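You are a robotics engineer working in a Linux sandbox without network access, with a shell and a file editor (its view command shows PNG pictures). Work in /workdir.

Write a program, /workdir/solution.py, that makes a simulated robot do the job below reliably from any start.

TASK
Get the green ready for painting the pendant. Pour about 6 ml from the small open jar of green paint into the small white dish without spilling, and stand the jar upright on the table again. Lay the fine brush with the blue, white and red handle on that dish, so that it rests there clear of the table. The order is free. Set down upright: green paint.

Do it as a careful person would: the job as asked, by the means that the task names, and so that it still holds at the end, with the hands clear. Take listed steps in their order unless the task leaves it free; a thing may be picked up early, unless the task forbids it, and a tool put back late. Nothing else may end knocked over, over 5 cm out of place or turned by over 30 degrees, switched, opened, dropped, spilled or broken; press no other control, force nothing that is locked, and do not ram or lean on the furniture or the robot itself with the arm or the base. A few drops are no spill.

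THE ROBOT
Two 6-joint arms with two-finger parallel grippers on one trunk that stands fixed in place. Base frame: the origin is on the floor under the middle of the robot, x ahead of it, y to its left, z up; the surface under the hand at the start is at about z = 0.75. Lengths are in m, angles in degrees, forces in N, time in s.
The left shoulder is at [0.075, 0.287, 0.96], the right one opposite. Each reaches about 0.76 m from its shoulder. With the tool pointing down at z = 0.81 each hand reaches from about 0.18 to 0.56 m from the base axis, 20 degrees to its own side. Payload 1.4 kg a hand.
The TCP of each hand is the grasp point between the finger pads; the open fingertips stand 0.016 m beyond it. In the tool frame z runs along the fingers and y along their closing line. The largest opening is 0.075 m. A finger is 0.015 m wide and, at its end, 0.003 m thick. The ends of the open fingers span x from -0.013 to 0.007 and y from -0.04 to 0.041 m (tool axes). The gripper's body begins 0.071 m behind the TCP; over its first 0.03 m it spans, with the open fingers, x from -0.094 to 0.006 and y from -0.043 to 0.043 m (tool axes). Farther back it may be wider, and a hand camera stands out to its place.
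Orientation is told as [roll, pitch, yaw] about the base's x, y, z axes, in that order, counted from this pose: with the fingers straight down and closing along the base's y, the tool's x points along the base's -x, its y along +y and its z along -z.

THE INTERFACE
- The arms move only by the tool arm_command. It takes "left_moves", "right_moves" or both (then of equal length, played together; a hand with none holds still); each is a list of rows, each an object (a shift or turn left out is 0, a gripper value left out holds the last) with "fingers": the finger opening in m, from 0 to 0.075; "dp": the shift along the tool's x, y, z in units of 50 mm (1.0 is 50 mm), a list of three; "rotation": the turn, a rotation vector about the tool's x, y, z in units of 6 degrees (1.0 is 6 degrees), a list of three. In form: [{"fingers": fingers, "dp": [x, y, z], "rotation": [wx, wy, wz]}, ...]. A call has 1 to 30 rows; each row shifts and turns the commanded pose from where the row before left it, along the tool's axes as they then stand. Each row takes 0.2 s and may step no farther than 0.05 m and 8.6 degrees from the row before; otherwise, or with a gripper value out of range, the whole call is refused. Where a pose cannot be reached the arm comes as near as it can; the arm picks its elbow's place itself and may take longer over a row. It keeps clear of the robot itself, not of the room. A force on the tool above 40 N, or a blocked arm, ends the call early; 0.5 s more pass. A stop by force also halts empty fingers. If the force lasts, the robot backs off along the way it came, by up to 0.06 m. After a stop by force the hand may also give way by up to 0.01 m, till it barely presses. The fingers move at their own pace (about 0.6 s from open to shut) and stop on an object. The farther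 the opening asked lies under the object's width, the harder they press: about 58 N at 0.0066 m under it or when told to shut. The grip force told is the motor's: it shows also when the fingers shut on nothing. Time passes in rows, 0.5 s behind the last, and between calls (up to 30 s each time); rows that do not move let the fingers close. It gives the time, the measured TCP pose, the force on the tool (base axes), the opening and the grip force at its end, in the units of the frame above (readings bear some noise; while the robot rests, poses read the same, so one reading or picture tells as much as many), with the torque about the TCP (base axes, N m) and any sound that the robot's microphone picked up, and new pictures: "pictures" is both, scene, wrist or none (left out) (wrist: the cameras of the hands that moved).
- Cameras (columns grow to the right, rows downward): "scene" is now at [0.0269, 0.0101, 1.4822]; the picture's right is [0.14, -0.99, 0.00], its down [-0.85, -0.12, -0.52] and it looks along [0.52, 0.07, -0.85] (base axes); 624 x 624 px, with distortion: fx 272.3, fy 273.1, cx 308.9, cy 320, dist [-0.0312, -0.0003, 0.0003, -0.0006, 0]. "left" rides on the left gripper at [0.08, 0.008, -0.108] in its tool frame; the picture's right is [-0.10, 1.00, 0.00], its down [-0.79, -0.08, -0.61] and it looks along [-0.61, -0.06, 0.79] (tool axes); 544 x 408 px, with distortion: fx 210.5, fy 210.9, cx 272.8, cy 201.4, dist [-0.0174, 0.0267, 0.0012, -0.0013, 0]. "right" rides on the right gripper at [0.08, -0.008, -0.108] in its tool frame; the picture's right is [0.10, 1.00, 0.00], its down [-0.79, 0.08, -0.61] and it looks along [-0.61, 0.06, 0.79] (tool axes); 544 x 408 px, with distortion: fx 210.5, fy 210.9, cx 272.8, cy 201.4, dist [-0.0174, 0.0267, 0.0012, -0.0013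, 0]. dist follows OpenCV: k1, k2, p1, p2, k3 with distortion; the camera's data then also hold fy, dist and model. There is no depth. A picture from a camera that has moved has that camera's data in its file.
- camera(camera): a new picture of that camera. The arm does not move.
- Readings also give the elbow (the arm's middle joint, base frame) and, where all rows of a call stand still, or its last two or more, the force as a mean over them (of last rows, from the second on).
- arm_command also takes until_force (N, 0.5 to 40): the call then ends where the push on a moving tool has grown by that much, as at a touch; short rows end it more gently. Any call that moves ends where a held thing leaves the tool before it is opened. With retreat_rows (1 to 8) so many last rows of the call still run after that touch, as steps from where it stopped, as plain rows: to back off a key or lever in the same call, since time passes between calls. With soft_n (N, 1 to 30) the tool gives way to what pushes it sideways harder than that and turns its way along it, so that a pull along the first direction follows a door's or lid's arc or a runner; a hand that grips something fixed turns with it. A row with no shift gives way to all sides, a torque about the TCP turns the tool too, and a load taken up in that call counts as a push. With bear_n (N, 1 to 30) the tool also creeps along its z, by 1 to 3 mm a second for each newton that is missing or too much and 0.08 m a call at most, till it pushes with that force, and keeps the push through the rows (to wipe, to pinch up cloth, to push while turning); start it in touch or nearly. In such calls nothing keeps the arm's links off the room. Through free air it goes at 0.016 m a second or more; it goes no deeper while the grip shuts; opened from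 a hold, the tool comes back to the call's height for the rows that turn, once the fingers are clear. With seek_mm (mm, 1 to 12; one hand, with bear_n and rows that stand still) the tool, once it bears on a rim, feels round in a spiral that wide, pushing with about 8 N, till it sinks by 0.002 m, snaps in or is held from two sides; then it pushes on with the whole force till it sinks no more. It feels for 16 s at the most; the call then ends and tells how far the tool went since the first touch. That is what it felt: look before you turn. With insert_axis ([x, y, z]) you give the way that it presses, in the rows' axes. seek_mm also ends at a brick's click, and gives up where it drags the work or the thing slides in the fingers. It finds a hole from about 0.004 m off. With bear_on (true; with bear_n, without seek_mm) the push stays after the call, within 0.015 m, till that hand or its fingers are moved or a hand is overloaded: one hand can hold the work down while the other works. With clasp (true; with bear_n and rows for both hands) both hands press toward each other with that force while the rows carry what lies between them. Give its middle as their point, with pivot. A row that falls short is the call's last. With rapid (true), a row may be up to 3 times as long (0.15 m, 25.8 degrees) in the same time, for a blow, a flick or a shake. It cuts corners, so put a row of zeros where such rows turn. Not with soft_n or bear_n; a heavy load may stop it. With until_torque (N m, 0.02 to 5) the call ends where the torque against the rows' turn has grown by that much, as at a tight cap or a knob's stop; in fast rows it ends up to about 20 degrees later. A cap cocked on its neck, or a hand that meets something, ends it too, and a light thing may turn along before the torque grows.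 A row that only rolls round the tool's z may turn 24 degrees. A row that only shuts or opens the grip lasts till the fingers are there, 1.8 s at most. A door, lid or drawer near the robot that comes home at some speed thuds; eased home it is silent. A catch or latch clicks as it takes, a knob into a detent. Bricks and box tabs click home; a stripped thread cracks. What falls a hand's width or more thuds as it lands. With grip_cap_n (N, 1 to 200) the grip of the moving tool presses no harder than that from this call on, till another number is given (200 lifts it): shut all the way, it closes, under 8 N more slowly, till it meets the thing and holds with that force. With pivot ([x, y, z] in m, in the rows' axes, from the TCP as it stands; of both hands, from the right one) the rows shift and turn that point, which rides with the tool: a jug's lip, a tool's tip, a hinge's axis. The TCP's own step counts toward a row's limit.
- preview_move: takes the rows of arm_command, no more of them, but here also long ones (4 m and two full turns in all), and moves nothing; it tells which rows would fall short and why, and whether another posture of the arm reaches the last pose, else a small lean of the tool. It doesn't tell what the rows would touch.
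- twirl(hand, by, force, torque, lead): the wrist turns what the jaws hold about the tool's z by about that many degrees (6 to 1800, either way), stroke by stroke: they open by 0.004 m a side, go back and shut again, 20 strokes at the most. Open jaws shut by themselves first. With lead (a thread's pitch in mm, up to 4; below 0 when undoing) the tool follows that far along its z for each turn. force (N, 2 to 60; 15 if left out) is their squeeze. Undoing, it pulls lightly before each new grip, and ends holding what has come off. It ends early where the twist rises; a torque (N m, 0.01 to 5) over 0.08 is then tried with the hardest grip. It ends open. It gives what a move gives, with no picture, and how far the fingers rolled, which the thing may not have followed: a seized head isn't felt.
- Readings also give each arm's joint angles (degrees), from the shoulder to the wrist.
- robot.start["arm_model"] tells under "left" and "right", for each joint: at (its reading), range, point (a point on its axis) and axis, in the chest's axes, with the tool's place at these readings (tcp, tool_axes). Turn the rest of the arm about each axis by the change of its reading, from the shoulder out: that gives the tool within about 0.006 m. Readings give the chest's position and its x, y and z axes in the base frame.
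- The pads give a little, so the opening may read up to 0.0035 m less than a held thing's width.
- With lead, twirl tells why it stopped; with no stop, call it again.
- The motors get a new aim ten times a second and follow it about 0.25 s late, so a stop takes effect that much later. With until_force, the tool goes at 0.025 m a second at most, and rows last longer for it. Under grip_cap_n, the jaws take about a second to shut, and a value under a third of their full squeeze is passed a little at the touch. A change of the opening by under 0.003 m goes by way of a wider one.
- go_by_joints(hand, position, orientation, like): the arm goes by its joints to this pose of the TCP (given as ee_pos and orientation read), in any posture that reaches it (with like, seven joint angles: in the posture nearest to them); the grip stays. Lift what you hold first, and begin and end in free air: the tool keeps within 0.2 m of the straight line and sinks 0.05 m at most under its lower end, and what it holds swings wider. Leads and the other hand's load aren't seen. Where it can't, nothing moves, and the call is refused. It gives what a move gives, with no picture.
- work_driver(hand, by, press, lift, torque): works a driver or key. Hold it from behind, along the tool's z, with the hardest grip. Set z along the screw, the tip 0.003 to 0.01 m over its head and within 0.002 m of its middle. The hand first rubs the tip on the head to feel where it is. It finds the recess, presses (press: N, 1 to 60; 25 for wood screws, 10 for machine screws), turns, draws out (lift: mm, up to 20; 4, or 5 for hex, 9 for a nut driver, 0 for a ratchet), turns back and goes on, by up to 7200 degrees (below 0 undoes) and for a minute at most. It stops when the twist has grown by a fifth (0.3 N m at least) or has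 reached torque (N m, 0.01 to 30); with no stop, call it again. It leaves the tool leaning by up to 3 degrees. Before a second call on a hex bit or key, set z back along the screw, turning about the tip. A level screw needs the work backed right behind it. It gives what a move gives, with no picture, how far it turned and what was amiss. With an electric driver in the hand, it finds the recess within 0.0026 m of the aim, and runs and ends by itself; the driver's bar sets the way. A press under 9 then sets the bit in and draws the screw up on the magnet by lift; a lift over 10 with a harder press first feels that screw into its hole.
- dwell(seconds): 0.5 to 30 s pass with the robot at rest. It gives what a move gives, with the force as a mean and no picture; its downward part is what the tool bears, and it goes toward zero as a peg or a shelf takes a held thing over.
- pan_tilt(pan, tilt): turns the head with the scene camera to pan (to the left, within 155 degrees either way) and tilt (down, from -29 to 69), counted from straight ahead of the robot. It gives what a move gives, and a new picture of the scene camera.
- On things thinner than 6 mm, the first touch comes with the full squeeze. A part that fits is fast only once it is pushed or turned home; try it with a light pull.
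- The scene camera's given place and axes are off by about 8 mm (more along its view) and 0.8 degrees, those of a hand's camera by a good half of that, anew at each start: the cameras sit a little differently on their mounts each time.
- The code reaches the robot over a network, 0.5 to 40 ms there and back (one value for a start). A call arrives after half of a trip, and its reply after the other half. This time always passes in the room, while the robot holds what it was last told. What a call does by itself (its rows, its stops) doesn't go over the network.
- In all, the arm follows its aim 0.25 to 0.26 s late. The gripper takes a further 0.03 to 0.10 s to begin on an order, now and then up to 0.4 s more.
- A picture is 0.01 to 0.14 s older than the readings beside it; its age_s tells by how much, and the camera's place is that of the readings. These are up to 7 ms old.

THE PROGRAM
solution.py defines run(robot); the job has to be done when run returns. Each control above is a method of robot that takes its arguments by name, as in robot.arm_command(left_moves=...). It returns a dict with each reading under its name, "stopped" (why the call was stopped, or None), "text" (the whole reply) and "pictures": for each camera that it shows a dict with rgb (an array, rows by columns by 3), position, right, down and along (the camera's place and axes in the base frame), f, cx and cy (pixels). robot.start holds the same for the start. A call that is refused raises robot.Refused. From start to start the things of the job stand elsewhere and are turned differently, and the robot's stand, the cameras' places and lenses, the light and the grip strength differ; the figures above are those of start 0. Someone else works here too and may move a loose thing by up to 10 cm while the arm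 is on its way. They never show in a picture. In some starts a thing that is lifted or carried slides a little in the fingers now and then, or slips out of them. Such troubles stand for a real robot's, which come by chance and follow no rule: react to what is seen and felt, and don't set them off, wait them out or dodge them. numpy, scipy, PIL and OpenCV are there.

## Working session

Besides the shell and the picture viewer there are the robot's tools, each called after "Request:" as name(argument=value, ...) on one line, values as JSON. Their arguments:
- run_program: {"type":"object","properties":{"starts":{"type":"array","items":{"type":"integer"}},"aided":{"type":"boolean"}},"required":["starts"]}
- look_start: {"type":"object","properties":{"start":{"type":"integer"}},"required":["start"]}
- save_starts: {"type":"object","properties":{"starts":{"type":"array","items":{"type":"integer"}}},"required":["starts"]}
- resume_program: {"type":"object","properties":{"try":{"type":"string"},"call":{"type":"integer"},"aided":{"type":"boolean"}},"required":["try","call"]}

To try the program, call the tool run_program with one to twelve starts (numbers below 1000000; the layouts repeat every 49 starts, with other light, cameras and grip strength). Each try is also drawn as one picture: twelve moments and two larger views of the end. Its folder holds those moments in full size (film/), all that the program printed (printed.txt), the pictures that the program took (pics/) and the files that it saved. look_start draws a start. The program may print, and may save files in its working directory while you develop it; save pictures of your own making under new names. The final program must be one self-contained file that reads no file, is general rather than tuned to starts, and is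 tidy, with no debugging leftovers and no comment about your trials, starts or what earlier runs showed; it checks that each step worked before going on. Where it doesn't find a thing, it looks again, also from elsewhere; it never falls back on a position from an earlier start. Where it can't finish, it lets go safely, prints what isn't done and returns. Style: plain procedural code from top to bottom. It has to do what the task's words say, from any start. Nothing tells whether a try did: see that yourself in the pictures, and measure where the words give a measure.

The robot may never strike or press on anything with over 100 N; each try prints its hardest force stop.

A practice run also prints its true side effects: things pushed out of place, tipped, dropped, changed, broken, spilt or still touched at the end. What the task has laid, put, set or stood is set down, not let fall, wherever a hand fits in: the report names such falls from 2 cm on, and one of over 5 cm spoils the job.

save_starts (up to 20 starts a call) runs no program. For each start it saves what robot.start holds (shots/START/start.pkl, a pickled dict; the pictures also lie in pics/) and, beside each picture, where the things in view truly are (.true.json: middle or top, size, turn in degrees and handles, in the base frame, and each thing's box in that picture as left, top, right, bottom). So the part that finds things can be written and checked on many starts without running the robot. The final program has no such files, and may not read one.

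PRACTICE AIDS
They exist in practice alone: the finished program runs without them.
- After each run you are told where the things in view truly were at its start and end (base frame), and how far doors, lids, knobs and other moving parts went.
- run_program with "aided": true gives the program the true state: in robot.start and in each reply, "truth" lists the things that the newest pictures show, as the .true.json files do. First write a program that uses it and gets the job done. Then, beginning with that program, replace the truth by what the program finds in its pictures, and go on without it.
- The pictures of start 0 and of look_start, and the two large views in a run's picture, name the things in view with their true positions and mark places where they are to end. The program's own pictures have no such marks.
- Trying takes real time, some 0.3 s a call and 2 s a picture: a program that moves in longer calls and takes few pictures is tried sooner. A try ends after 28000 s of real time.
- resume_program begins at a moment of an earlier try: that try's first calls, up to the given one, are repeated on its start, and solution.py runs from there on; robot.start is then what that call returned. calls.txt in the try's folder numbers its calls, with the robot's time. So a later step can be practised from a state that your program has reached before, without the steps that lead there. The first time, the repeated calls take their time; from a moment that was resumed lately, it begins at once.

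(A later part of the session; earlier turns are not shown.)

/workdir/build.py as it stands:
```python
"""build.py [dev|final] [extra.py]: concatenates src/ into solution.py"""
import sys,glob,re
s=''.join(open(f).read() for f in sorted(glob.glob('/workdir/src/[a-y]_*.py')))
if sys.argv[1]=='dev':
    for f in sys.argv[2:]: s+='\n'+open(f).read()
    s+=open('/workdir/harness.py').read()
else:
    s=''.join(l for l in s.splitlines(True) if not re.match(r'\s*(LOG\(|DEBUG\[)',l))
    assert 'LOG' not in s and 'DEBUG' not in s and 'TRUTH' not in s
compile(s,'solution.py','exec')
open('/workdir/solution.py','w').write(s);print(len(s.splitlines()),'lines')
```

```bash
cd /workdir; cat src/g_brush.py src/h_run.py src/c_scene.py src/d_fit.py; cat harness.py summ.sh
```

```text
# ---------------------------------------------------------------- the brush

def brush_pose(place, yaw, lean, tip):
    """The pose with the fingertips at a place, leaning along a level brush and tipped about it."""
    roll, pitch, yaw = Rotation.from_euler("yxz", [-lean, tip, yaw], degrees=True).as_euler("xyz", degrees=True)
    return pose_with(FINGER_TIP, place, yaw, -pitch, roll)


def over_brush(pose):
    """From a pose at the brush, one above it for a first look."""
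    return moved(pose, np.interp(pose[0] - PLATE_X, [0.07, 0.11], [0.12, 0.07]) * UP)


def over_dish(pose):
    """From a pose at the dish, the one above it from which the camera sees the whole rim."""
    return moved(pose, 0.04 * UP + 0.02 * heading(pose[3]))


def laying_pose(job, hand, lean, start, dish, margin):
    """A pose in reach that has the brush, taken at a lean, level across the dish; or None."""
    twist_now = wrap(start[3] - outward(job, hand, start))
    choices = [(twist, 0) for twist in range(-90, 91, 30)]
    choices += [(twist, tip) for twist in (-80, 80) for tip in range(10, 51, 10)]
    for twist, tip in sorted(choices, key=lambda choice: abs(choice[0] - twist_now) + 8 * choice[1]):
        pose = brush_pose(dish, outward(job, hand, dish) + twist, lean, -np.sign(twist) * tip)
        path = [*swing(job, hand, start, over_dish(pose)), moved(pose, -0.01 * UP)]
        if clears_plate(pose, margin) and has_leeway(job, hand, path, margin):
            LOG("lay", hand, twist, tip, margin)
            return pose
    return None


def choose_brush_grip(job, hands, margins, middle, along):
    """A hand, and its yaw, lean and tip, with which the brush can be taken from above and laid on the dish."""
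    for hand in hands:
        set_fingers(job, hand, BRUSH_OPENING)
    for margin, (lean, tip) in product(margins, BRUSH_GRIPS):
        choices = []
        for hand, yaw in product(hands, (along, along + 180)):
            pose, twist = brush_pose(middle, yaw, lean, tip), abs(wrap(yaw - outward(job, hand, middle)))
            if twist > 115 or (hand, lean, tip) in job.missed or not clears_plate(pose, margin):
                continue
            turned = [brush_pose(middle, yaw + turn, lean, tip) for turn in (-200 * margin, 200 * margin)]
            if has_leeway(job, hand, [*map(over_brush, turned), moved(pose, -0.01 * UP)], margin):
                laying = laying_pose(job, hand, lean, over_brush(pose), job.seen["dish"], margin)
                if laying is not None:
                    cost = abs(laying[5]) + gap(middle, shoulder(job, hand)) + twist / 1000
                    choices.append((cost, hand, (yaw, lean, tip)))
        if choices:
            LOG("brush grip", margin, min(choices))
            return min(choices)[1:]
    job.missed.clear()
    raise Setback("no arm reaches both the brush and the dish")


def look_at_brush(job, hand, middle, yaw, within=0.03):
    """Middle and yaw of the brush, which has to lie near the given ones."""
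    yaws = yaw + np.arange(-12, 12.1, 1.0)
    found = search_brush(hand_picture(job, hand), middle, (0.13, 0.13), job.seen["dish"], 0.001, yaws)
    LOG("truth", TRUTH("fine paint brush"))
    if found is None or gap(found[0], middle) > within:
        raise Setback("the brush is not where it was expected")
    return found


def face_brush(job):
    """Bring a hand over the brush and find it with that hand's camera; tell the hand, the middle and the grip."""
    middle, along = job.seen["brush"]
    hand, (yaw, lean, tip) = choose_brush_grip(job, list(SIDE), BRUSH_MARGINS, middle, along)
    swing_to(job, hand, over_brush(brush_pose(middle, yaw, lean, tip)))
    set_fingers(job, hand, 0.05)
    middle, yaw = look_at_brush(job, hand, middle, yaw, 0.06)
    set_fingers(job, hand, BRUSH_OPENING)
    pose = brush_pose(middle, yaw, lean, tip)
    if tip or not has_leeway(job, hand, [over_brush(pose), pose], CLOSE_MARGINS[0]):
        hand, (yaw, lean, tip) = choose_brush_grip(job, [hand], CLOSE_MARGINS, middle, yaw)
        swing_to(job, hand, over_brush(brush_pose(middle, yaw, lean, tip)))
    return hand, middle, (yaw, lean, tip)


def take_brush(job):
    """Come down over the middle of the brush, feel for the table, grip and lift."""
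    hand, middle, (yaw, lean, tip) = face_brush(job)
    move(job, hand, [brush_pose(middle + 0.025 * UP, yaw, lean, tip)])
    sightings = [middle]
    for attempt in range(3):
        middle, yaw = look_at_brush(job, hand, middle, yaw)
        sightings.append(middle)
        if attempt and abs((middle - from_tool(measured(job, hand), FINGER_TIP)) @ heading(yaw + 90)) < 0.0025:
            break
        goal = brush_pose(middle + 0.016 * UP, yaw, lean, tip)
        move(job, hand, [moved(goal, (job.command[hand] - measured(job, hand))[:3])])
    lower_to_touch(job, hand)
    pose = measured(job, hand)
    table = min(from_tool(pose, FINGER_CORNER * [side, 1, 1])[2] for side in (1, -1))
    middle = at_height(np.median(sightings, axis=0), table + BRUSH_RADIUS)
    LOG("brush in tool", to_tool(pose, middle), yaw - pose[3])
    width = set_fingers(job, hand, 0.0)
    if not 0.0015 < width < 0.009:
        job.missed.add((hand, lean, tip))
        raise Setback("the fingers did not close on the brush")
    job.held = SimpleNamespace(name="brush", hand=hand, width=width, taken=pose, lean=lean,
                               middle=to_tool(pose, middle) * [1, 0, 1])
    rise(job, hand)


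def bring_brush_over_dish(job):
    """Carry the held brush to just above the dish, and follow the dish if it has been moved; tell the pose."""
    held, hand = job.held, job.held.hand
    for _ in range(4):
        dish = job.seen["dish"]
        poses = (laying_pose(job, hand, held.lean, job.command[hand], dish, margin) for margin in BRUSH_MARGINS)
        pose = next((pose for pose in poses if pose is not None), None)
        if pose is None:
            break
        swing_to(job, hand, over_dish(pose), 0.02)
        if look_at_dish(job, hand_picture(job, hand)) < 0.03:
            move(job, hand, [pose_with(held.middle, job.seen["dish"] + 0.02 * UP, *pose[3:])])
            if look_at_dish(job, hand_picture(job, hand)) < 0.02:
                return pose
            rise(job, hand)
    raise Setback(f"the {hand} arm does not reach the dish")


def lay_brush(job):
    """Lower the held brush on to the rim of the dish, let go and see that it rests there."""
    held, hand = job.held, job.held.hand
    pose, dish = bring_brush_over_dish(job), job.seen["dish"]
    LOG("truth", TRUTH("fine paint brush"))
    nudge(job, hand, dish + 0.01 * UP - from_tool(measured(job, hand), held.middle))
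    lower_to_touch(job, hand)
    LOG("brush over rim", from_tool(measured(job, hand), held.middle) - dish)
    set_fingers(job, hand, 0.012)
    set_fingers(job, hand, 0.018)
    job.held = None
    move(job, hand, [moved(backed(job.command[hand], 0.02), 0.04 * UP)], 0.006)
    set_fingers(job, hand, 0.07)
    look_at_brush(job, hand, dish + BRUSH_RADIUS * UP, yaw_of(axes_of(pose)[:, 1]) + 90, RESTING_GAP)
    LOG("LAID", DEBUG["brush"][1] - dish)


def do_brush(job):
    """Lay the brush on the dish, unless it is seen to rest there."""
    picture = survey(job, "brush")
    if gap(seen_on(picture, job.seen["brush"][0], RIM_Z), job.seen["dish"]) > RESTING_GAP:
        take_brush(job)
        lay_brush(job)


# ---------------------------------------------------------------- the job

def let_go(job):
    """Set down whatever is held, open the hands and take them clear."""
    if job.held and job.held.name == "jar":
        stand_jar(job)
    elif job.held:
        swing_to(job, job.held.hand, moved(job.held.taken, 0.06 * UP), 0.02)
        move(job, job.held.hand, [moved(job.held.taken, 0.01 * UP)])
        lower_to_touch(job, job.held.hand)
        job.held = None
    for hand in SIDE:
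        set_fingers(job, hand, min(job.reading[hand + "_width"] + 0.025, 0.07))
        park(job, hand)


def carry_out(job, step):
    """Try a step till it has worked; tell whether it has."""
    for attempt in range(TRIES):
        job.attempt = attempt
        try:
            if attempt or (job.held and step is not do_standing):
                let_go(job)
            step(job)
            return True
        except (Setback, job.robot.Refused) as trouble:
            print("Setback:", trouble)
    return False


def run(robot):
    job = SimpleNamespace(robot=robot, reading=robot.start, command={}, camera_shift={}, held=None, seen={}, home=None,
                          grid=level_grid(WORK_MIDDLE, WORK_HALF, MAP_CELL), room=None, missed=set(), attempt=0)
    for hand in SIDE:
        job.command[hand], job.camera_shift[hand] = measured(job, hand), np.zeros(3)
    for hand in SIDE:
        park(job, hand)
        calibrate_camera(job, hand)
    for name, step in (("pouring the paint", do_pouring), ("standing the jar upright", do_standing),
                       ("laying the brush on the dish", do_brush), ("taking the hands clear", let_go)):
        if not carry_out(job, step):
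            print("Not done:", name)
    LOG("FINAL", survey(job, "jar"), survey(job, "brush"))


# ---------------------------------------------------------------- finding things

def greenness(rgb):
    rgb = rgb.astype(np.float32)
    return (rgb[..., 1] - np.maximum(rgb[..., 0], rgb[..., 2])) / (rgb[..., 1] + 20)


def search_dish(picture, middle, half, least=0.5, cell=0.002):
    """Middle of the rim of a pale disc of the dish's size, or None."""
    grid = level_grid(middle, half, cell)
    pale = np.log(cv2.GaussianBlur(top_view(picture, grid).min(-1), (0, 0), 0.7) + 15)
    steps = []
    for yaw in range(0, 360, 15):
        way = heading(yaw) / cell
        steps.append(shifted(pale, way * (DISH_RADIUS - 0.004)) - shifted(pale, way * (DISH_RADIUS + 0.005)))
    score = np.sort(np.minimum(steps, 0.8), axis=0)[3:18].mean(0)
    best = np.unravel_index(score.argmax(), score.shape)
    DEBUG["dish"] = score, grid
    LOG("search_dish", score[best], grid[best])
    return grid[best] if score[best] > least else None


def jar_likeness(picture, green, place):
    """How much the picture looks like the standing jar at a place: all green, with little green around it."""
    outline = jar_outline(picture, place, UP)
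    size = np.ptp(outline, axis=0).mean()
    window = np.mgrid[-25:26, -25:26].T * size / 25 + outline.mean(0)
    inside = np.zeros(window.shape[:2], np.uint8)
    cv2.fillPoly(inside, [np.round((outline - window[0, 0]) * 25 / size).astype(np.int32)], 1)
    away = cv2.distanceTransform(1 - inside, cv2.DIST_L2, 3)
    inside, around = inside > 0, (away > 2) & (away < 11)
    green, pale = sample(green, window), sample(picture["rgb"], window).min(-1)
    whiteness = np.log((np.percentile(pale[inside], 70) + 15) / (np.median(pale[around]) + 15))
    return np.clip(green[inside] / 0.3, 0, 1).mean() - 0.8 * np.mean(green[around] > 0.15) - max(whiteness, -0.2) / 2


def search_jar(picture, middle, half, dish):
    """Middle of the standing jar, or None; paint in the dish does not count."""
    green = greenness(picture["rgb"])
    grid = level_grid(at_height(middle, JAR_Z), half, 0.003)
    blobs = cv2.GaussianBlur(np.maximum(greenness(top_view(picture, grid)), 0), (0, 0), 3)
    peaks = (blobs > 0.1) & (blobs == ndimage.maximum_filter(blobs, 5)) & (gap(grid, dish) > DISH_RADIUS)
    places = grid[ndimage.binary_dilation(peaks, iterations=2)]
    scores = [jar_likeness(picture, green, place) for place in places]
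    DEBUG["jar"] = list(zip(scores, places))
    LOG("search_jar", *max(DEBUG["jar"], key=lambda e: e[0], default=()))
    return places[np.argmax(scores)] if max(scores, default=0) > 0.6 else None


def hidden(picture, points):
    """Whether the robot's plate hides points, or in a close view its hand or the picture's edge."""
    eye = picture["position"]
    past_plate = eye[0] + (points[..., 0] - eye[0]) * (eye[2] - PLATE_Z) / (eye[2] - points[..., 2])
    clear = sample(picture["clear"], project(picture, points)) if "clear" in picture else 1
    return (past_plate < PLATE_X + 0.008) | (clear == 0)


def band_mean(image, band, cell):
    """At each pixel, the mean over a stretch of its row."""
    mean = cv2.blur(image, (round(abs(band[1] - band[0]) / cell) | 1, 1))
    return np.roll(mean, -round(np.mean(band) / cell), 1)


def search_brush(picture, middle, half, dish, cell=0.002, yaws=range(0, 180, 3)):
    """(middle, yaw) of a thin line that is red, then white, then blue; or None.

    Hidden stretches count half, and so does the white band where it lies over the white dish.
    """
    grid = level_grid(middle, half, cell)
    r, g, b = view = np.moveaxis(np.log(top_view(picture, grid, cv2.BORDER_CONSTANT) + 20), -1, 0)
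    layers = [(r - g) / 0.35, (2 * view.min(0) - view.max(0)) / 0.3, (b - r) / 0.35, hidden(picture, grid),
              gap(grid, seen_on(picture, dish, middle[2])) < DISH_RADIUS + 0.005]
    best = (0.0, None, None)
    size, aside = int(np.hypot(*grid.shape[:2])), round(0.008 / cell)
    for yaw in yaws:
        cos, sin = heading(yaw)[:2]
        matrix = np.array([[sin, cos, 0], [cos, -sin, 0]])
        matrix[:, 2] = np.array(half[::-1]) / cell - matrix[:, :2].sum(1) * size / 2
        *colours, unseen, on_dish = [cv2.warpAffine(np.float32(layer), matrix, (size, size),
                                                    flags=cv2.INTER_LINEAR | cv2.WARP_INVERSE_MAP) for layer in layers]
        ridges = [colour - np.maximum(np.roll(colour, aside, 0), np.roll(colour, -aside, 0)) for colour in colours]
        ridges[1] += 0.5 * on_dish
        ridges = [np.where(unseen > 0.5, 0.5, np.clip(ridge, -0.3, 1)) for ridge in ridges]
        for bands in (BRUSH_BANDS, -BRUSH_BANDS):
            score = np.clip(3 - 5 * band_mean(unseen, (bands[0, 0], bands[2, 1]), cell), 0, 1)
            for ridge, band in zip(ridges, bands):
                score *= np.maximum(band_mean(ridge, band, cell), 0.03)
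            DEBUG["f"](score, yaw, size, cell, middle) if "f" in DEBUG and callable(DEBUG["f"]) else None
            row, column = np.unravel_index(score.argmax(), score.shape)
            if score[row, column] > best[0]:
                offset = (column - size / 2) * heading(yaw) + (row - size / 2) * heading(yaw + 90)
                best = (score[row, column], middle + offset * cell, yaw)
    DEBUG["brush"] = best
    LOG("search_brush", *best)
    return best[1:] if best[0] > 0.1 else None


def free_room(picture, grid, jar):
    """For each point of the table, the distance to the nearest thing other than the jar."""
    view = top_view(picture, grid).astype(np.uint8)
    bare = cv2.medianBlur(view, round(0.16 / MAP_CELL) | 1)
    free = np.abs(np.log((view + 20.0) / (bare + 20.0))).max(-1) < 0.35
    free |= gap(grid, seen_on(picture, jar, TABLE_Z)) < 0.04
    return ndimage.distance_transform_edt(free & ~hidden(picture, grid)) * MAP_CELL


# ---------------------------------------------------------------- measuring with a hand's camera

def along_outline(corners, count):
    """Evenly spaced pixels on a polyline, and the normals on its left."""
    sides = np.diff(corners, axis=0)
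    lengths = np.maximum(np.linalg.norm(sides, axis=1), 1e-9)
    ends = np.cumsum(lengths)
    at = (np.arange(count) + 0.5) / count * ends[-1]
    side = np.searchsorted(ends, at)
    way = sides[side] / lengths[side, None]
    return corners[side + 1] - way * (ends[side] - at)[:, None], way[:, ::-1] * [1, -1]


def edge_steps(image, pixels, normals, reach):
    """How much higher the image is just inside an outline than just outside it."""
    inside, outside = sample(image, np.array([pixels - reach * normals, pixels + reach * normals]))
    return inside - outside


def fit(score, guess, spread, reaches):
    """The parameters near a guess that make score(parameters, reach) greatest, from coarse to fine."""
    for reach in reaches:
        simplex = guess + np.vstack([np.zeros(len(guess)), np.diag(spread) * reach])
        result = minimize(lambda values: -score(values, reach), guess, method="Nelder-Mead",
                          options={"initial_simplex": simplex, "xatol": 5e-5, "fatol": 1e-3})
        guess = result.x
    return guess, -result.fun


def across_view(picture, half, step):
    """Shifts on a grid at right angles to the camera's view."""
    steps = np.arange(-half, half + step / 2, step)
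    return [a * picture["right"] + b * picture["down"] for a in steps for b in steps]


def fit_fingers(picture, opening):
    """How far the camera sits from its told place, from the fingers' outline; all in tool axes."""
    dark = -np.log(cv2.GaussianBlur(picture["rgb"].astype(np.float32).mean(-1), (0, 0), 0.7) + 15)

    def score(shift, reach):
        steps = []
        for side in (1, -1):
            corners = (np.array(FINGER_OUTLINE) + [0, opening / 2, 0]) * [1, side, 1]
            pixels, normals = along_outline(project(picture, corners - shift), 90)
            steps.append(edge_steps(dark, pixels, side * normals, reach))
        return np.tanh(np.array(steps) / 0.8).mean()

    guess = max(across_view(picture, 0.012, 0.002), key=lambda shift: score(shift, 3))
    return fit(score, guess, np.full(3, 0.001), (3, 1.5, 0.8))


def jar_outline(picture, middle, axis):
    """The outline of the jar's green: up one side, over the mouth, down the other side and round the foot."""
    foot = middle - axis * JAR_HEIGHT / 2
    side = unit(np.cross(foot - picture["position"], axis))
    camera_height = (picture["position"] - foot) @ axis
    points = []
    for sense in (1, -1):
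        points += [(-sense * radius, 0, z) for z, radius in JAR_PROFILE[::sense]]
        z, radius = JAR_PROFILE[::sense][-1]
        angles = 180 - np.arange(15, 181, 15) * np.sign(camera_height - z)
        points += [sense * radius * heading(angle) + z * UP for angle in angles]
    return project(picture, foot + np.array(points) @ [side, np.cross(axis, side), axis])


def jar_colour(picture, distance):
    """How green each pixel is; the orange stripe on the jar's label counts as the green above and below it."""
    red, green, blue = np.moveaxis(cv2.GaussianBlur(picture["rgb"].astype(np.float32), (0, 0), 0.6), -1, 0)
    colour = np.maximum(green - np.maximum(red, blue), 0)
    stripe = np.ones((round(0.008 * picture["f"] / distance) | 1, 1))
    return np.where(blue < 0.7 * red, cv2.morphologyEx(colour, cv2.MORPH_CLOSE, stripe), colour)


def fit_jar(picture, guess, axis, search):
    """Middle of the jar from its outline, and how well that fits (0 to 1)."""
    sight = guess - picture["position"]
    distance = np.linalg.norm(sight)
    frame = np.array([picture["right"], np.cross(unit(sight), picture["right"]), unit(sight)])
    shifts = np.array(across_view(picture, search, 0.003))
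    green = jar_colour(picture, distance)
    green /= max(np.percentile(sample(green, project(picture, [guess + shifts])), 97), 20)

    def score(values, reach):
        outline = jar_outline(picture, guess + values[:3] @ frame, unit(axis + values[3] * frame[0]))
        pixels, normals = along_outline(outline, 120)
        edge = np.tanh(2 * edge_steps(green, pixels, normals, reach)).mean()
        outside = sample(green, np.array([pixels + (reach + extra) * normals for extra in (2, 4)]))
        return edge - np.clip(2 * outside.min(0) - 0.2, 0, 1).mean() - 5 * values[3] ** 2

    fits = []
    for depth in (-0.16, 0, 0.16):
        starts = [np.array([*frame @ (shift + depth * sight), 0]) for shift in shifts]
        start = max(starts, key=lambda values: score(values, 4))
        fits.append(fit(score, start, np.array([0.0007, 0.0007, 0.003, 0.01]), (4, 2, 1)))
    fits = [(values, quality - 0.7 * abs(values[2]) / distance)
            for values, quality in fits if abs(values[2]) < distance / 3]
    values = max(fits, key=lambda entry: entry[1], default=(np.zeros(4), 0))[0]
    DEBUG["axis"] = unit(axis + values[3] * frame[0])
    return guess + values[:3] @ frame, score(values, 2.5)


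def rim_outline(picture, middle, slope):
    angles = np.linspace(0, -2 * np.pi, 73)
    ring = np.stack([np.cos(angles), np.sin(angles)], -1) * DISH_RADIUS
    return project(picture, middle + np.column_stack([ring, ring @ slope]))


def fit_dish(picture, guess):
    """Middle of the dish's rim from its outline, and how well that fits (0 to 1)."""
    pale = np.log(cv2.GaussianBlur(picture["rgb"].astype(np.float32).min(-1), (0, 0), 0.7) + 60)

    def score(values, reach):
        outline = rim_outline(picture, guess + values[:3], values[3:])
        return np.tanh(edge_steps(pale, *along_outline(outline, 144), reach) / 0.5).mean() - values[3:] @ values[3:]

    values, _ = fit(score, np.zeros(5), np.array([0.001, 0.001, 0.002, 0.01, 0.01]), (5, 2.5, 1, 1))
    DEBUG["slope"] = values[3:]
    return guess + values[:3], score(values, 2.5)


def paint_area(picture, dish):
    """Area (mm2) of the green pool in the dish."""
    floor = dish - UP * (RIM_Z - TABLE_Z - 0.006)
    grid = level_grid(floor, (DISH_RADIUS, DISH_RADIUS), 0.0005)
    green = (greenness(top_view(picture, grid)) > 0.25) & (gap(grid, floor) < DISH_RADIUS - 0.003)
    return ndimage.binary_opening(green & ~hidden(picture, grid), iterations=3).sum() * 0.25


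# ======== development harness ========
import pickle as _pickle, builtins as _builtins, time as _time
DEBUG = {}
_S = {"n": 0, "truth": {}, "t0": _time.time()}
def _fmt(v):
    if isinstance(v, (float, np.floating)): return "%.4g" % v
    if isinstance(v, (np.ndarray, list, tuple)): return "[" + " ".join(_fmt(round(float(x), 4)) if isinstance(x, (float, int, np.number)) else _fmt(x) for x in v) + "]"
    return str(v)
def LOG(*a):
    with open("log.txt", "a") as f: f.write(" ".join(_fmt(x) for x in a) + "\n")
def print(*a):
    LOG("PRINT", *a); _builtins.print(*a)
def TRUTH(name):
    t = _S["truth"].get(name)
    return t and [t["centre"], t.get("yaw"), t.get("tilt")]
class _Wrap:
    def __init__(s, robot): s.r = robot; s.start = robot.start; s.Refused = robot.Refused; s.last = robot.start
    def __getattr__(s, name):
        def call(**kw):
            r = getattr(s.r, name)(**kw); _S["n"] += 1
            for t in r.get("truth") or []: _S["truth"][t["name"]] = t
            if "left_ee_pos" in r: s.last = r
            if name == "arm_command":
                h = "left" if "left_moves" in kw else "right"
                ex = [l for l in r["text"].split("\n") if not l.startswith(("left_", "right_", "chest", "head", "clock", "stops so")) and "joints allow" not in l]
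                LOG("   #%d t=%.1f" % (_S["n"], r["clock"]), h[0] + ("P" if r.get("pictures") else ""), len(kw[h + "_moves"]), r[h + "_ee_pos"], r[h + "_orientation"], "F", r[h + "_ft_force"], "w", r[h + "_width"], r[h + "_grasp_force"], *(["!!"] + ex if ex else []))
            if name == "preview_move": LOG("      pv", list(kw)[0][0], r["text"][:150])
            if r.get("pictures"):
                keep = {k: v for k, v in s.last.items() if k not in ("pictures", "arm_model")}
                keep.update(pictures=r["pictures"], truth=r.get("truth"))
                _pickle.dump(keep, open("c%03d_%s.pkl" % (_S["n"], list(r["pictures"])[0]), "wb"))
                if name != "arm_command": LOG("   #%d picture" % _S["n"], list(r["pictures"])[0])
            return r
        return call
_run = run
def run(robot):
    w = _Wrap(robot)
    try: _run(w)
    except Exception:
        import traceback; print(traceback.format_exc()[-900:])
    LOG("END calls", _S["n"], "clock", w.last["clock"], "real", _time.time() - _S["t0"])
for d in $(ls -d runs/$1_start* | sort -V); do echo "== $d"; grep -h "^GRIP\|^STAND\|^BRIM\|^POUR\|^AREA [1-9]\|^LAID\|^PRINT\|!!\|^END" $d/log.txt | sed 's/ \[[^]]*\] \[[^]]*\] F .*!!/ !!/; s/ hand out of reach, approached as far as the arm can//' | cut -c1-${2:-130}; done
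```

```bash
cd /workdir; python build.py dev
```

```text
1248 lines
```

Request:
run_program(starts=[238,189,287,91,160,161,162,163], aided=true)

```text
start 238: the program ran to its end; ended at 206 s after 220 calls; force stops 0; side effects: none; picture: runs/049_start238/film.png
truly, at the start (base frame, m): green paint jar middle [0.313, -0.371, 0.768], turned 81.0 degrees; mixing dish middle [0.225, -0.134, 0.763], turned -159.0 degrees; work table top [0.541, -0.47, 0.75], turned -135.0 degrees; fine paint brush middle [0.204, -0.344, 0.753], turned 46.0 degrees; green paint jar lid middle [0.357, -0.424, 0.755], turned -135.0 degrees; half-painted pendant middle [0.388, -0.319, 0.751], turned -135.0 degrees; blue paint jar lid middle [0.247, -0.566, 0.785], turned -125.0 degrees; red and white earring middle [0.37, -0.545, 0.751], turned 77.0 degrees; blue paint jar middle [0.247, -0.566, 0.768], turned -125.0 degrees; red and green earring middle [0.362, -0.611, 0.751], turned -115.0 degrees; daisy pendant middle [0.481, -0.559, 0.751], turned -160.0 degrees; white paint jar lid middle [0.585, -0.436, 0.785], turned -143.0 degrees; white paint jar middle [0.585, -0.436, 0.768], turned -143.0 degrees; wooden liner brush middle [0.12, -0.537, 0.753], turned 58.0 degrees; wooden bangle middle [0.397, -0.663, 0.758], turned -135.0 degrees; yellow paint jar lid middle [0.624, -0.373, 0.785], turned -113.0 degrees
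truly, at the end (base frame, m): green paint jar middle [0.316, -0.373, 0.768], turned 81.0 degrees; mixing dish middle [0.225, -0.134, 0.763], turned -160.0 degrees; work table top [0.541, -0.47, 0.75], turned -135.0 degrees; fine paint brush middle [0.226, -0.136, 0.778], turned 54.0 degrees; green paint jar lid middle [0.357, -0.424, 0.755], turned -135.0 degrees; blue paint jar lid middle [0.247, -0.566, 0.785], turned -125.0 degrees; half-painted pendant middle [0.388, -0.319, 0.751], turned -135.0 degrees; red and white earring middle [0.37, -0.545, 0.751], turned 77.0 degrees; blue paint jar middle [0.247, -0.566, 0.768], turned -125.0 degrees; red and green earring middle [0.362, -0.611, 0.751], turned -115.0 degrees; daisy pendant middle [0.481, -0.559, 0.751], turned -160.0 degrees; white paint jar lid middle [0.585, -0.436, 0.785], turned -143.0 degrees; white paint jar middle [0.585, -0.436, 0.768], turned -143.0 degrees; wooden bangle middle [0.397, -0.663, 0.758], turned -135.0 degrees; yellow paint jar lid middle [0.624, -0.373, 0.785], turned -113.0 degrees; cotton bud middle [0.159, -0.598, 0.752], turned 25.0 degrees

start 189: the program ran to its end; ended at 201 s after 218 calls; force stops 0; side effects: none; picture: runs/049_start189/film.png
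truly, at the start (base frame, m): green paint jar middle [0.313, -0.371, 0.768], turned 81.0 degrees; mixing dish middle [0.225, -0.134, 0.763], turned -159.0 degrees; fine paint brush middle [0.204, -0.344, 0.753], turned 46.0 degrees; half-painted pendant middle [0.388, -0.319, 0.751], turned -135.0 degrees; green paint jar lid middle [0.357, -0.424, 0.755], turned -135.0 degrees; blue paint jar lid middle [0.248, -0.566, 0.785], turned -125.0 degrees; red and white earring middle [0.37, -0.545, 0.751], turned 77.0 degrees; blue paint jar middle [0.248, -0.566, 0.768], turned -125.0 degrees; wooden liner brush middle [0.12, -0.537, 0.753], turned 58.0 degrees; red and green earring middle [0.362, -0.611, 0.751], turned -115.0 degrees; daisy pendant middle [0.481, -0.559, 0.751], turned -160.0 degrees; yellow paint jar lid middle [0.624, -0.373, 0.785], turned -113.0 degrees; yellow paint jar middle [0.624, -0.373, 0.768], turned -113.0 degrees; cotton bud middle [0.158, -0.631, 0.752], turned 36.0 degrees; water glass middle [0.237, -0.682, 0.787], turned -135.0 degrees; wooden bangle middle [0.398, -0.663, 0.758], turned -135.0 degrees
truly, at the end (base frame, m): green paint jar middle [0.317, -0.372, 0.768], turned 80.0 degrees; mixing dish middle [0.225, -0.134, 0.763], turned -159.0 degrees; work table top [0.541, -0.47, 0.75], turned -135.0 degrees; fine paint brush middle [0.224, -0.141, 0.778], turned 52.0 degrees; green paint jar lid middle [0.357, -0.424, 0.755], turned -135.0 degrees; blue paint jar lid middle [0.248, -0.566, 0.785], turned -125.0 degrees; half-painted pendant middle [0.388, -0.319, 0.751], turned -135.0 degrees; red and white earring middle [0.37, -0.545, 0.751], turned 77.0 degrees; blue paint jar middle [0.248, -0.566, 0.768], turned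 -125.0 degrees; red and green earring middle [0.362, -0.611, 0.751], turned -115.0 degrees; daisy pendant middle [0.481, -0.559, 0.751], turned -160.0 degrees; white paint jar lid middle [0.585, -0.436, 0.785], turned -143.0 degrees; white paint jar middle [0.585, -0.436, 0.768], turned -143.0 degrees; wooden bangle middle [0.398, -0.663, 0.758], turned -135.0 degrees; yellow paint jar lid middle [0.624, -0.373, 0.785], turned -113.0 degrees; cotton bud middle [0.159, -0.597, 0.752], turned 25.0 degrees
truly, parts that move: curing lamp button slides from 0 (shut) to 2 (open) mm: -0 at the start, -0 to -0 on the way, -0 at the end

start 287: the program ran to its end; ended at 197 s after 207 calls; force stops 0; side effects: none; picture: runs/049_start287/film.png
truly, at the start (base frame, m): green paint jar middle [0.313, -0.371, 0.768], turned 81.0 degrees; mixing dish middle [0.225, -0.134, 0.763], turned -159.0 degrees; work table top [0.541, -0.47, 0.75], turned -135.0 degrees; fine paint brush middle [0.204, -0.344, 0.753], turned 46.0 degrees; half-painted pendant middle [0.388, -0.319, 0.751], turned -135.0 degrees; green paint jar lid middle [0.357, -0.424, 0.755], turned -135.0 degrees; blue paint jar lid middle [0.247, -0.566, 0.785], turned -125.0 degrees; red and white earring middle [0.37, -0.545, 0.751], turned 77.0 degrees; blue paint jar middle [0.247, -0.566, 0.768], turned -125.0 degrees; white paint jar lid middle [0.585, -0.436, 0.785], turned -143.0 degrees; white paint jar middle [0.585, -0.436, 0.768], turned -143.0 degrees; daisy pendant middle [0.481, -0.559, 0.751], turned -160.0 degrees; wooden liner brush middle [0.12, -0.537, 0.753], turned 58.0 degrees; red and green earring middle [0.362, -0.611, 0.751], turned -115.0 degrees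; yellow paint jar lid middle [0.624, -0.373, 0.785], turned -113.0 degrees; yellow paint jar middle [0.624, -0.373, 0.768], turned -113.0 degrees
truly, at the end (base frame, m): green paint jar middle [0.318, -0.374, 0.768], turned 78.0 degrees; mixing dish middle [0.225, -0.135, 0.763], turned -160.0 degrees; work table top [0.541, -0.47, 0.75], turned -135.0 degrees; fine paint brush middle [0.216, -0.147, 0.778], turned 54.0 degrees; green paint jar lid middle [0.357, -0.424, 0.755], turned -135.0 degrees; blue paint jar lid middle [0.247, -0.566, 0.785], turned -125.0 degrees; half-painted pendant middle [0.388, -0.319, 0.751], turned -135.0 degrees; red and white earring middle [0.37, -0.545, 0.751], turned 77.0 degrees; blue paint jar middle [0.247, -0.566, 0.768], turned -125.0 degrees; red and green earring middle [0.362, -0.611, 0.751], turned -115.0 degrees; daisy pendant middle [0.481, -0.559, 0.751], turned -160.0 degrees; white paint jar lid middle [0.585, -0.436, 0.785], turned -143.0 degrees; white paint jar middle [0.585, -0.436, 0.768], turned -143.0 degrees; wooden bangle middle [0.397, -0.663, 0.758], turned -135.0 degrees; yellow paint jar lid middle [0.624, -0.373, 0.785], turned -113.0 degrees; cotton bud middle [0.159, -0.598, 0.752], turned 25.0 degrees

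start 91: the program ran to its end; ended at 203 s after 221 calls; force stops 0; side effects: none; picture: runs/049_start91/film.png
truly, at the start (base frame, m): green paint jar middle [0.313, -0.371, 0.768], turned 81.0 degrees; mixing dish middle [0.225, -0.134, 0.763], turned -159.0 degrees; fine paint brush middle [0.204, -0.344, 0.753], turned 46.0 degrees; green paint jar lid middle [0.357, -0.424, 0.755], turned -135.0 degrees; half-painted pendant middle [0.388, -0.319, 0.751], turned -135.0 degrees; blue paint jar lid middle [0.248, -0.566, 0.785], turned -125.0 degrees; blue paint jar middle [0.248, -0.566, 0.768], turned -125.0 degrees; red and white earring middle [0.37, -0.545, 0.751], turned 77.0 degrees; wooden liner brush middle [0.12, -0.537, 0.753], turned 58.0 degrees; cotton bud middle [0.159, -0.597, 0.752], turned 25.0 degrees; red and green earring middle [0.362, -0.611, 0.751], turned -115.0 degrees; cotton bud middle [0.158, -0.631, 0.752], turned 36.0 degrees; daisy pendant middle [0.481, -0.559, 0.751], turned -160.0 degrees; white paint jar lid middle [0.585, -0.436, 0.785], turned -143.0 degrees; water glass middle [0.237, -0.682, 0.787], turned -135.0 degrees; white paint jar middle [0.585, -0.436, 0.768], turned -143.0 degrees
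truly, at the end (base frame, m): green paint jar middle [0.318, -0.372, 0.768], turned 83.0 degrees; mixing dish middle [0.225, -0.135, 0.763], turned -160.0 degrees; work table top [0.541, -0.47, 0.75], turned -135.0 degrees; fine paint brush middle [0.218, -0.145, 0.778], turned 54.0 degrees; green paint jar lid middle [0.357, -0.424, 0.755], turned -135.0 degrees; blue paint jar lid middle [0.248, -0.566, 0.785], turned -125.0 degrees; half-painted pendant middle [0.388, -0.319, 0.751], turned -135.0 degrees; red and white earring middle [0.37, -0.545, 0.751], turned 77.0 degrees; blue paint jar middle [0.248, -0.566, 0.768], turned -125.0 degrees; red and green earring middle [0.362, -0.611, 0.751], turned -115.0 degrees; daisy pendant middle [0.481, -0.559, 0.751], turned -160.0 degrees; white paint jar lid middle [0.585, -0.436, 0.785], turned -143.0 degrees; white paint jar middle [0.585, -0.436, 0.768], turned -143.0 degrees; wooden bangle middle [0.398, -0.663, 0.758], turned -135.0 degrees; yellow paint jar lid middle [0.624, -0.373, 0.785], turned -113.0 degrees; water glass middle [0.237, -0.682, 0.787], turned -135.0 degrees

start 160: the program ran to its end; ended at 171 s after 184 calls; force stops 0; side effects: none; picture: runs/049_start160/film.png
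truly, at the start (base frame, m): green paint jar middle [0.44, -0.045, 0.768], turned -95.0 degrees; mixing dish middle [0.413, 0.156, 0.763], turned 29.0 degrees; work table top [0.715, 0.0, 0.75], turned -90.0 degrees; fine paint brush middle [0.246, -0.052, 0.753], turned 77.0 degrees; flat paint brush middle [0.455, 0.335, 0.754], turned -98.0 degrees; resin brush middle [0.488, 0.335, 0.753], turned -94.0 degrees; wooden liner brush middle [0.465, -0.345, 0.753], turned 103.0 degrees; sponge middle [0.48, -0.5, 0.766]; cotton bud middle [0.535, -0.36, 0.752], turned 70.0 degrees; cotton bud middle [0.558, -0.385, 0.752], turned 81.0 degrees; necklace middle [0.572, -0.462, 0.752], turned -90.0 degrees; blue paint jar lid middle [0.575, -0.275, 0.785], turned -80.0 degrees; half-painted pendant middle [0.5, -0.001, 0.751], turned -90.0 degrees; blue paint jar middle [0.575, -0.275, 0.768], turned -80.0 degrees; yellow pendant middle [0.53, 0.56, 0.805], turned -90.0 degrees; banding wheel middle [0.53, 0.56, 0.798], turned to -0.0 degrees (shut 0.0, open 360.0)
truly, at the end (base frame, m): green paint jar middle [0.442, -0.049, 0.768], turned -95.0 degrees; mixing dish middle [0.413, 0.156, 0.763], turned 29.0 degrees; work table top [0.715, 0.0, 0.75], turned -90.0 degrees; fine paint brush middle [0.413, 0.159, 0.778], turned 135.0 degrees; sponge middle [0.48, -0.5, 0.766]; wooden liner brush middle [0.465, -0.345, 0.753], turned 103.0 degrees; flat paint brush middle [0.455, 0.335, 0.754], turned -98.0 degrees; yellow pendant middle [0.53, 0.56, 0.805], turned -90.0 degrees; banding wheel middle [0.53, 0.56, 0.798], turned to -0.0 degrees (shut 0.0, open 360.0); resin brush middle [0.488, 0.335, 0.753], turned -94.0 degrees; cotton bud middle [0.535, -0.36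, 0.752], turned 70.0 degrees; pencil middle [0.43, 0.62, 0.754], turned -86.0 degrees; cotton bud middle [0.558, -0.385, 0.752], turned 81.0 degrees; banding wheel base middle [0.53, 0.56, 0.768], turned -90.0 degrees; necklace middle [0.572, -0.462, 0.752], turned -90.0 degrees; blue paint jar lid middle [0.575, -0.275, 0.785], turned -80.0 degrees
truly, parts that move: banding wheel turns from 0 (shut) to 360 (open) degrees: -0 at the start, -0 to -0 on the way, -0 at the end

start 161: the program ran to its end; ended at 203 s after 224 calls; force stops 0; side effects: none; picture: runs/049_start161/film.png
truly, at the start (base frame, m): green paint jar middle [0.418, -0.074, 0.768], turned 168.0 degrees; mixing dish middle [0.362, 0.174, 0.763], turned -21.0 degrees; work table top [0.715, 0.0, 0.75], turned -90.0 degrees; fine paint brush middle [0.213, -0.142, 0.753], turned -53.0 degrees; sponge middle [0.48, -0.5, 0.766]; wooden liner brush middle [0.465, -0.345, 0.753], turned 103.0 degrees; flat paint brush middle [0.455, 0.335, 0.754], turned -98.0 degrees; resin brush middle [0.488, 0.335, 0.753], turned -94.0 degrees; cotton bud middle [0.535, -0.36, 0.752], turned 70.0 degrees; cotton bud middle [0.558, -0.385, 0.752], turned 81.0 degrees; necklace middle [0.572, -0.462, 0.752], turned -90.0 degrees; blue paint jar lid middle [0.575, -0.275, 0.785], turned -80.0 degrees; blue paint jar middle [0.575, -0.275, 0.768], turned -80.0 degrees; half-painted pendant middle [0.5, -0.001, 0.751], turned -90.0 degrees; water glass middle [0.65, -0.365, 0.787], turned -90.0 degrees; yellow pendant middle [0.53, 0.56, 0.805], turned -90.0 degrees
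truly, at the end (base frame, m): green paint jar middle [0.419, -0.083, 0.768], turned 165.0 degrees; mixing dish middle [0.362, 0.174, 0.763], turned -23.0 degrees; work table top [0.715, 0.0, 0.75], turned -90.0 degrees; fine paint brush middle [0.363, 0.176, 0.778], turned -19.0 degrees; sponge middle [0.48, -0.5, 0.766]; wooden liner brush middle [0.465, -0.345, 0.753], turned 103.0 degrees; flat paint brush middle [0.455, 0.335, 0.754], turned -98.0 degrees; yellow pendant middle [0.53, 0.56, 0.805], turned -90.0 degrees; banding wheel middle [0.53, 0.56, 0.798], turned to -0.0 degrees (shut 0.0, open 360.0); resin brush middle [0.488, 0.335, 0.753], turned -94.0 degrees; pencil middle [0.43, 0.62, 0.754], turned -86.0 degrees; cotton bud middle [0.535, -0.36, 0.752], turned 70.0 degrees; banding wheel base middle [0.53, 0.56, 0.768], turned -90.0 degrees; cotton bud middle [0.558, -0.385, 0.752], turned 81.0 degrees; necklace middle [0.572, -0.462, 0.752], turned -90.0 degrees; blue paint jar lid middle [0.575, -0.275, 0.785], turned -80.0 degrees
truly, parts that move: banding wheel turns from 0 (shut) to 360 (open) degrees: -0 at the start, -0 to -0 on the way, -0 at the end
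Setback: the brush is not where it was expected

start 162: the program ran to its end; ended at 174 s after 170 calls; force stops 0; side effects: none; picture: runs/049_start162/film.png
truly, at the start (base frame, m): green paint jar middle [0.598, 0.111, 0.768], turned 62.0 degrees; mixing dish middle [0.416, 0.124, 0.763], turned 84.0 degrees; work table top [0.715, 0.05, 0.75], turned -90.0 degrees; fine paint brush middle [0.396, -0.103, 0.753], turned 68.0 degrees; half-painted pendant middle [0.5, 0.049, 0.751], turned -90.0 degrees; flat paint brush middle [0.455, 0.385, 0.754], turned -98.0 degrees; green paint jar lid middle [0.552, -0.047, 0.755], turned -90.0 degrees; resin brush middle [0.488, 0.385, 0.753], turned -94.0 degrees; wooden liner brush middle [0.465, -0.295, 0.753], turned 103.0 degrees; blue paint jar lid middle [0.575, -0.225, 0.785], turned -80.0 degrees; blue paint jar middle [0.575, -0.225, 0.768], turned -80.0 degrees; cotton bud middle [0.535, -0.31, 0.752], turned 70.0 degrees
truly, at the end (base frame, m): green paint jar middle [0.606, 0.106, 0.768], turned 60.0 degrees; mixing dish middle [0.416, 0.124, 0.763], turned 84.0 degrees; work table top [0.715, 0.05, 0.75], turned -90.0 degrees; fine paint brush middle [0.417, 0.125, 0.778], turned 124.0 degrees; sponge middle [0.48, -0.45, 0.766]; flat paint brush middle [0.455, 0.385, 0.754], turned -98.0 degrees; resin brush middle [0.488, 0.385, 0.753], turned -94.0 degrees; wooden liner brush middle [0.465, -0.295, 0.753], turned 103.0 degrees; yellow pendant middle [0.53, 0.61, 0.805], turned -90.0 degrees; banding wheel middle [0.53, 0.61, 0.798], turned to -0.0 degrees (shut 0.0, open 360.0); necklace middle [0.572, -0.412, 0.752], turned -90.0 degrees; cotton bud middle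 [0.535, -0.31, 0.752], turned 70.0 degrees; cotton bud middle [0.558, -0.335, 0.752], turned 81.0 degrees; banding wheel base middle [0.53, 0.61, 0.768], turned -90.0 degrees; pencil middle [0.43, 0.67, 0.754], turned -86.0 degrees; blue paint jar lid middle [0.575, -0.225, 0.785], turned -80.0 degrees
truly, parts that move: banding wheel turns from 0 (shut) to 360 (open) degrees: -0 at the start, -0 to -0 on the way, -0 at the end; hair dryer switch slides from 0 (shut) to 24 (open) mm: -0 at the start, -0 to -0 on the way, -0 at the end

start 163: the program ran to its end; ended at 208 s after 222 calls; force stops 0; side effects: none; picture: runs/049_start163/film.png
truly, at the start (base frame, m): green paint jar middle [0.679, 0.03, 0.768], turned -176.0 degrees; mixing dish middle [0.299, 0.076, 0.763], turned -99.0 degrees; work table top [0.765, 0.05, 0.75], turned -90.0 degrees; fine paint brush middle [0.374, -0.081, 0.753], turned -127.0 degrees; half-painted pendant middle [0.55, 0.049, 0.751], turned -90.0 degrees; flat paint brush middle [0.505, 0.385, 0.754], turned -98.0 degrees; resin brush middle [0.538, 0.385, 0.753], turned -94.0 degrees; green paint jar lid middle [0.602, -0.047, 0.755], turned -90.0 degrees; wooden liner brush middle [0.515, -0.295, 0.753], turned 103.0 degrees; blue paint jar lid middle [0.625, -0.225, 0.785], turned -80.0 degrees
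truly, at the end (base frame, m): green paint jar middle [0.68, 0.024, 0.768], turned -176.0 degrees; mixing dish middle [0.299, 0.076, 0.763], turned -99.0 degrees; work table top [0.765, 0.05, 0.75], turned -90.0 degrees; fine paint brush middle [0.304, 0.076, 0.778], turned -90.0 degrees; flat paint brush middle [0.505, 0.385, 0.754], turned -98.0 degrees; sponge middle [0.53, -0.45, 0.766]; resin brush middle [0.538, 0.385, 0.753], turned -94.0 degrees; yellow pendant middle [0.58, 0.61, 0.805], turned -90.0 degrees; wooden liner brush middle [0.515, -0.295, 0.753], turned 103.0 degrees; banding wheel middle [0.58, 0.61, 0.798], turned to -0.0 degrees (shut 0.0, open 360.0); pencil middle [0.48, 0.67, 0.754], turned -86.0 degrees; banding wheel base middle [0.58, 0.61, 0.768], turned -90.0 degrees; cotton bud middle [0.585, -0.31, 0.752], turned 70.0 degrees; necklace middle [0.622, -0.412, 0.752], turned -90.0 degrees; cotton bud middle [0.608, -0.335, 0.752], turned 81.0 degrees; blue paint jar lid middle [0.625, -0.225, 0.785], turned -80.0 degrees
truly, parts that move: banding wheel turns from 0 (shut) to 360 (open) degrees: -0 at the start, -0 to -0 on the way, -0 at the end
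Setback: the brush is not where it was expected
```

```bash
cd /workdir; sh summ.sh 049 130
```

```text
== runs/049_start91
GRIP 0.0281 52.3 [0.0047 0 0.0026] 42.6
BRIM [-0.0043 -0.006 0.0034] 0.6282
POUR 42.6 110.1 [[0.235 -0.104 0.842] -37 110] [[0.225 -0.134 0.763] -159 0]
AREA 1406
STAND [0.3211 -0.3691 0.7721] dz 0.0008581
LAID [-0.0049 -0.0083 0.0025]
END calls 221 clock 203.5 real 399.2
== runs/049_start160
GRIP 0.0279 59.9 [0.006 0 0.0011] 43.5
BRIM [0.0001 -0.0004 0.0003] 0.6101
POUR 43.5 110.5 [[0.425 0.164 0.842] 113 110] [[0.413 0.156 0.763] 29 0]
AREA 1467
STAND [0.4382 -0.0488 0.7698] dz -0.0009258
LAID [-0.004 0.0107 0.0025]
END calls 184 clock 171.2 real 300.1
== runs/049_start161
GRIP 0.0289 50.7 [0.0003 -0 0.0024] 43.2
BRIM [0.002 -0.0013 0.0003] 0.5667
POUR 43.2 110.8 [[0.37 0.186 0.84] 153 112] [[0.362 0.174 0.763] -21 0]
AREA 1375
STAND [0.4212 -0.0759 0.768] dz 0.0009285
PRINT Setback: the brush is not where it was expected
LAID [0.0017 0.0031 0.0025]
END calls 224 clock 202.5 real 347.1
== runs/049_start162
GRIP 0.0279 55.3 [0.0051 0 0.0015] 35.5
BRIM [0.0026 -0.0047 0.0005] 0.5287
POUR 35.5 110.4 [[0.427 0.129 0.856] -53 110] [[0.416 0.124 0.763] 84 0]
AREA 1341
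STAND [0.6032 0.1058 0.77] dz -0.0002334
LAID [-0.0026 0.0037 0.0025]
END calls 170 clock 173.8 real 300.6
== runs/049_start163
GRIP 0.0295 58.1 [-0.0015 -0 0.002] 48.9
BRIM [-0.0017 -0.0021 0.001] 0.6196
POUR 48.9 110.1 [[0.296 0.066 0.832] 8 109] [[0.299 0.076 0.763] -99 0]
AREA 1309
STAND [0.6708 0.0304 0.769] dz -0.0003045
PRINT Setback: the brush is not where it was expected
LAID [0.0045 -0.0016 0.0025]
END calls 222 clock 207.5 real 327.9
== runs/049_start189
GRIP 0.0291 51.6 [0.002 0 -0.0009] 42.8
BRIM [-0.0063 0 0.0012] 0.5381
POUR 42.8 109.4 [[0.241 -0.109 0.835] -45 109] [[0.225 -0.134 0.763] -159 0]
AREA 1400
STAND [0.3176 -0.3659 0.7715] dz 9.401e-05
LAID [0.0017 -0.0034 0.0025]
END calls 218 clock 201.3 real 374.4
== runs/049_start238
GRIP 0.0264 51.9 [0.0106 0 0.0042] 42.5
BRIM [-0.0079 0.0007 0.0018] 0.5689
POUR 42.5 109.7 [[0.246 -0.108 0.845] -48 108] [[0.225 -0.134 0.763] -159 0]
AREA 1390
STAND [0.3198 -0.3716 0.7707] dz 0.0002573
LAID [0.0034 0.0018 0.0025]
END calls 220 clock 206.2 real 385.1
== runs/049_start287
GRIP 0.0285 51.9 [0.0031 0 0.0025] 43.6
BRIM [-0.0093 0.0012 0.0023] 0.5984
POUR 43.6 109.7 [[0.245 -0.11 0.831] -12 105] [[0.225 -0.134 0.763] -159 0]
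AREA 1231
STAND [0.3159 -0.3681 0.7804] dz 0.0007895
LAID [-0.0068 -0.0106 0.0025]
END calls 207 clock 197.1 real 377.1
```

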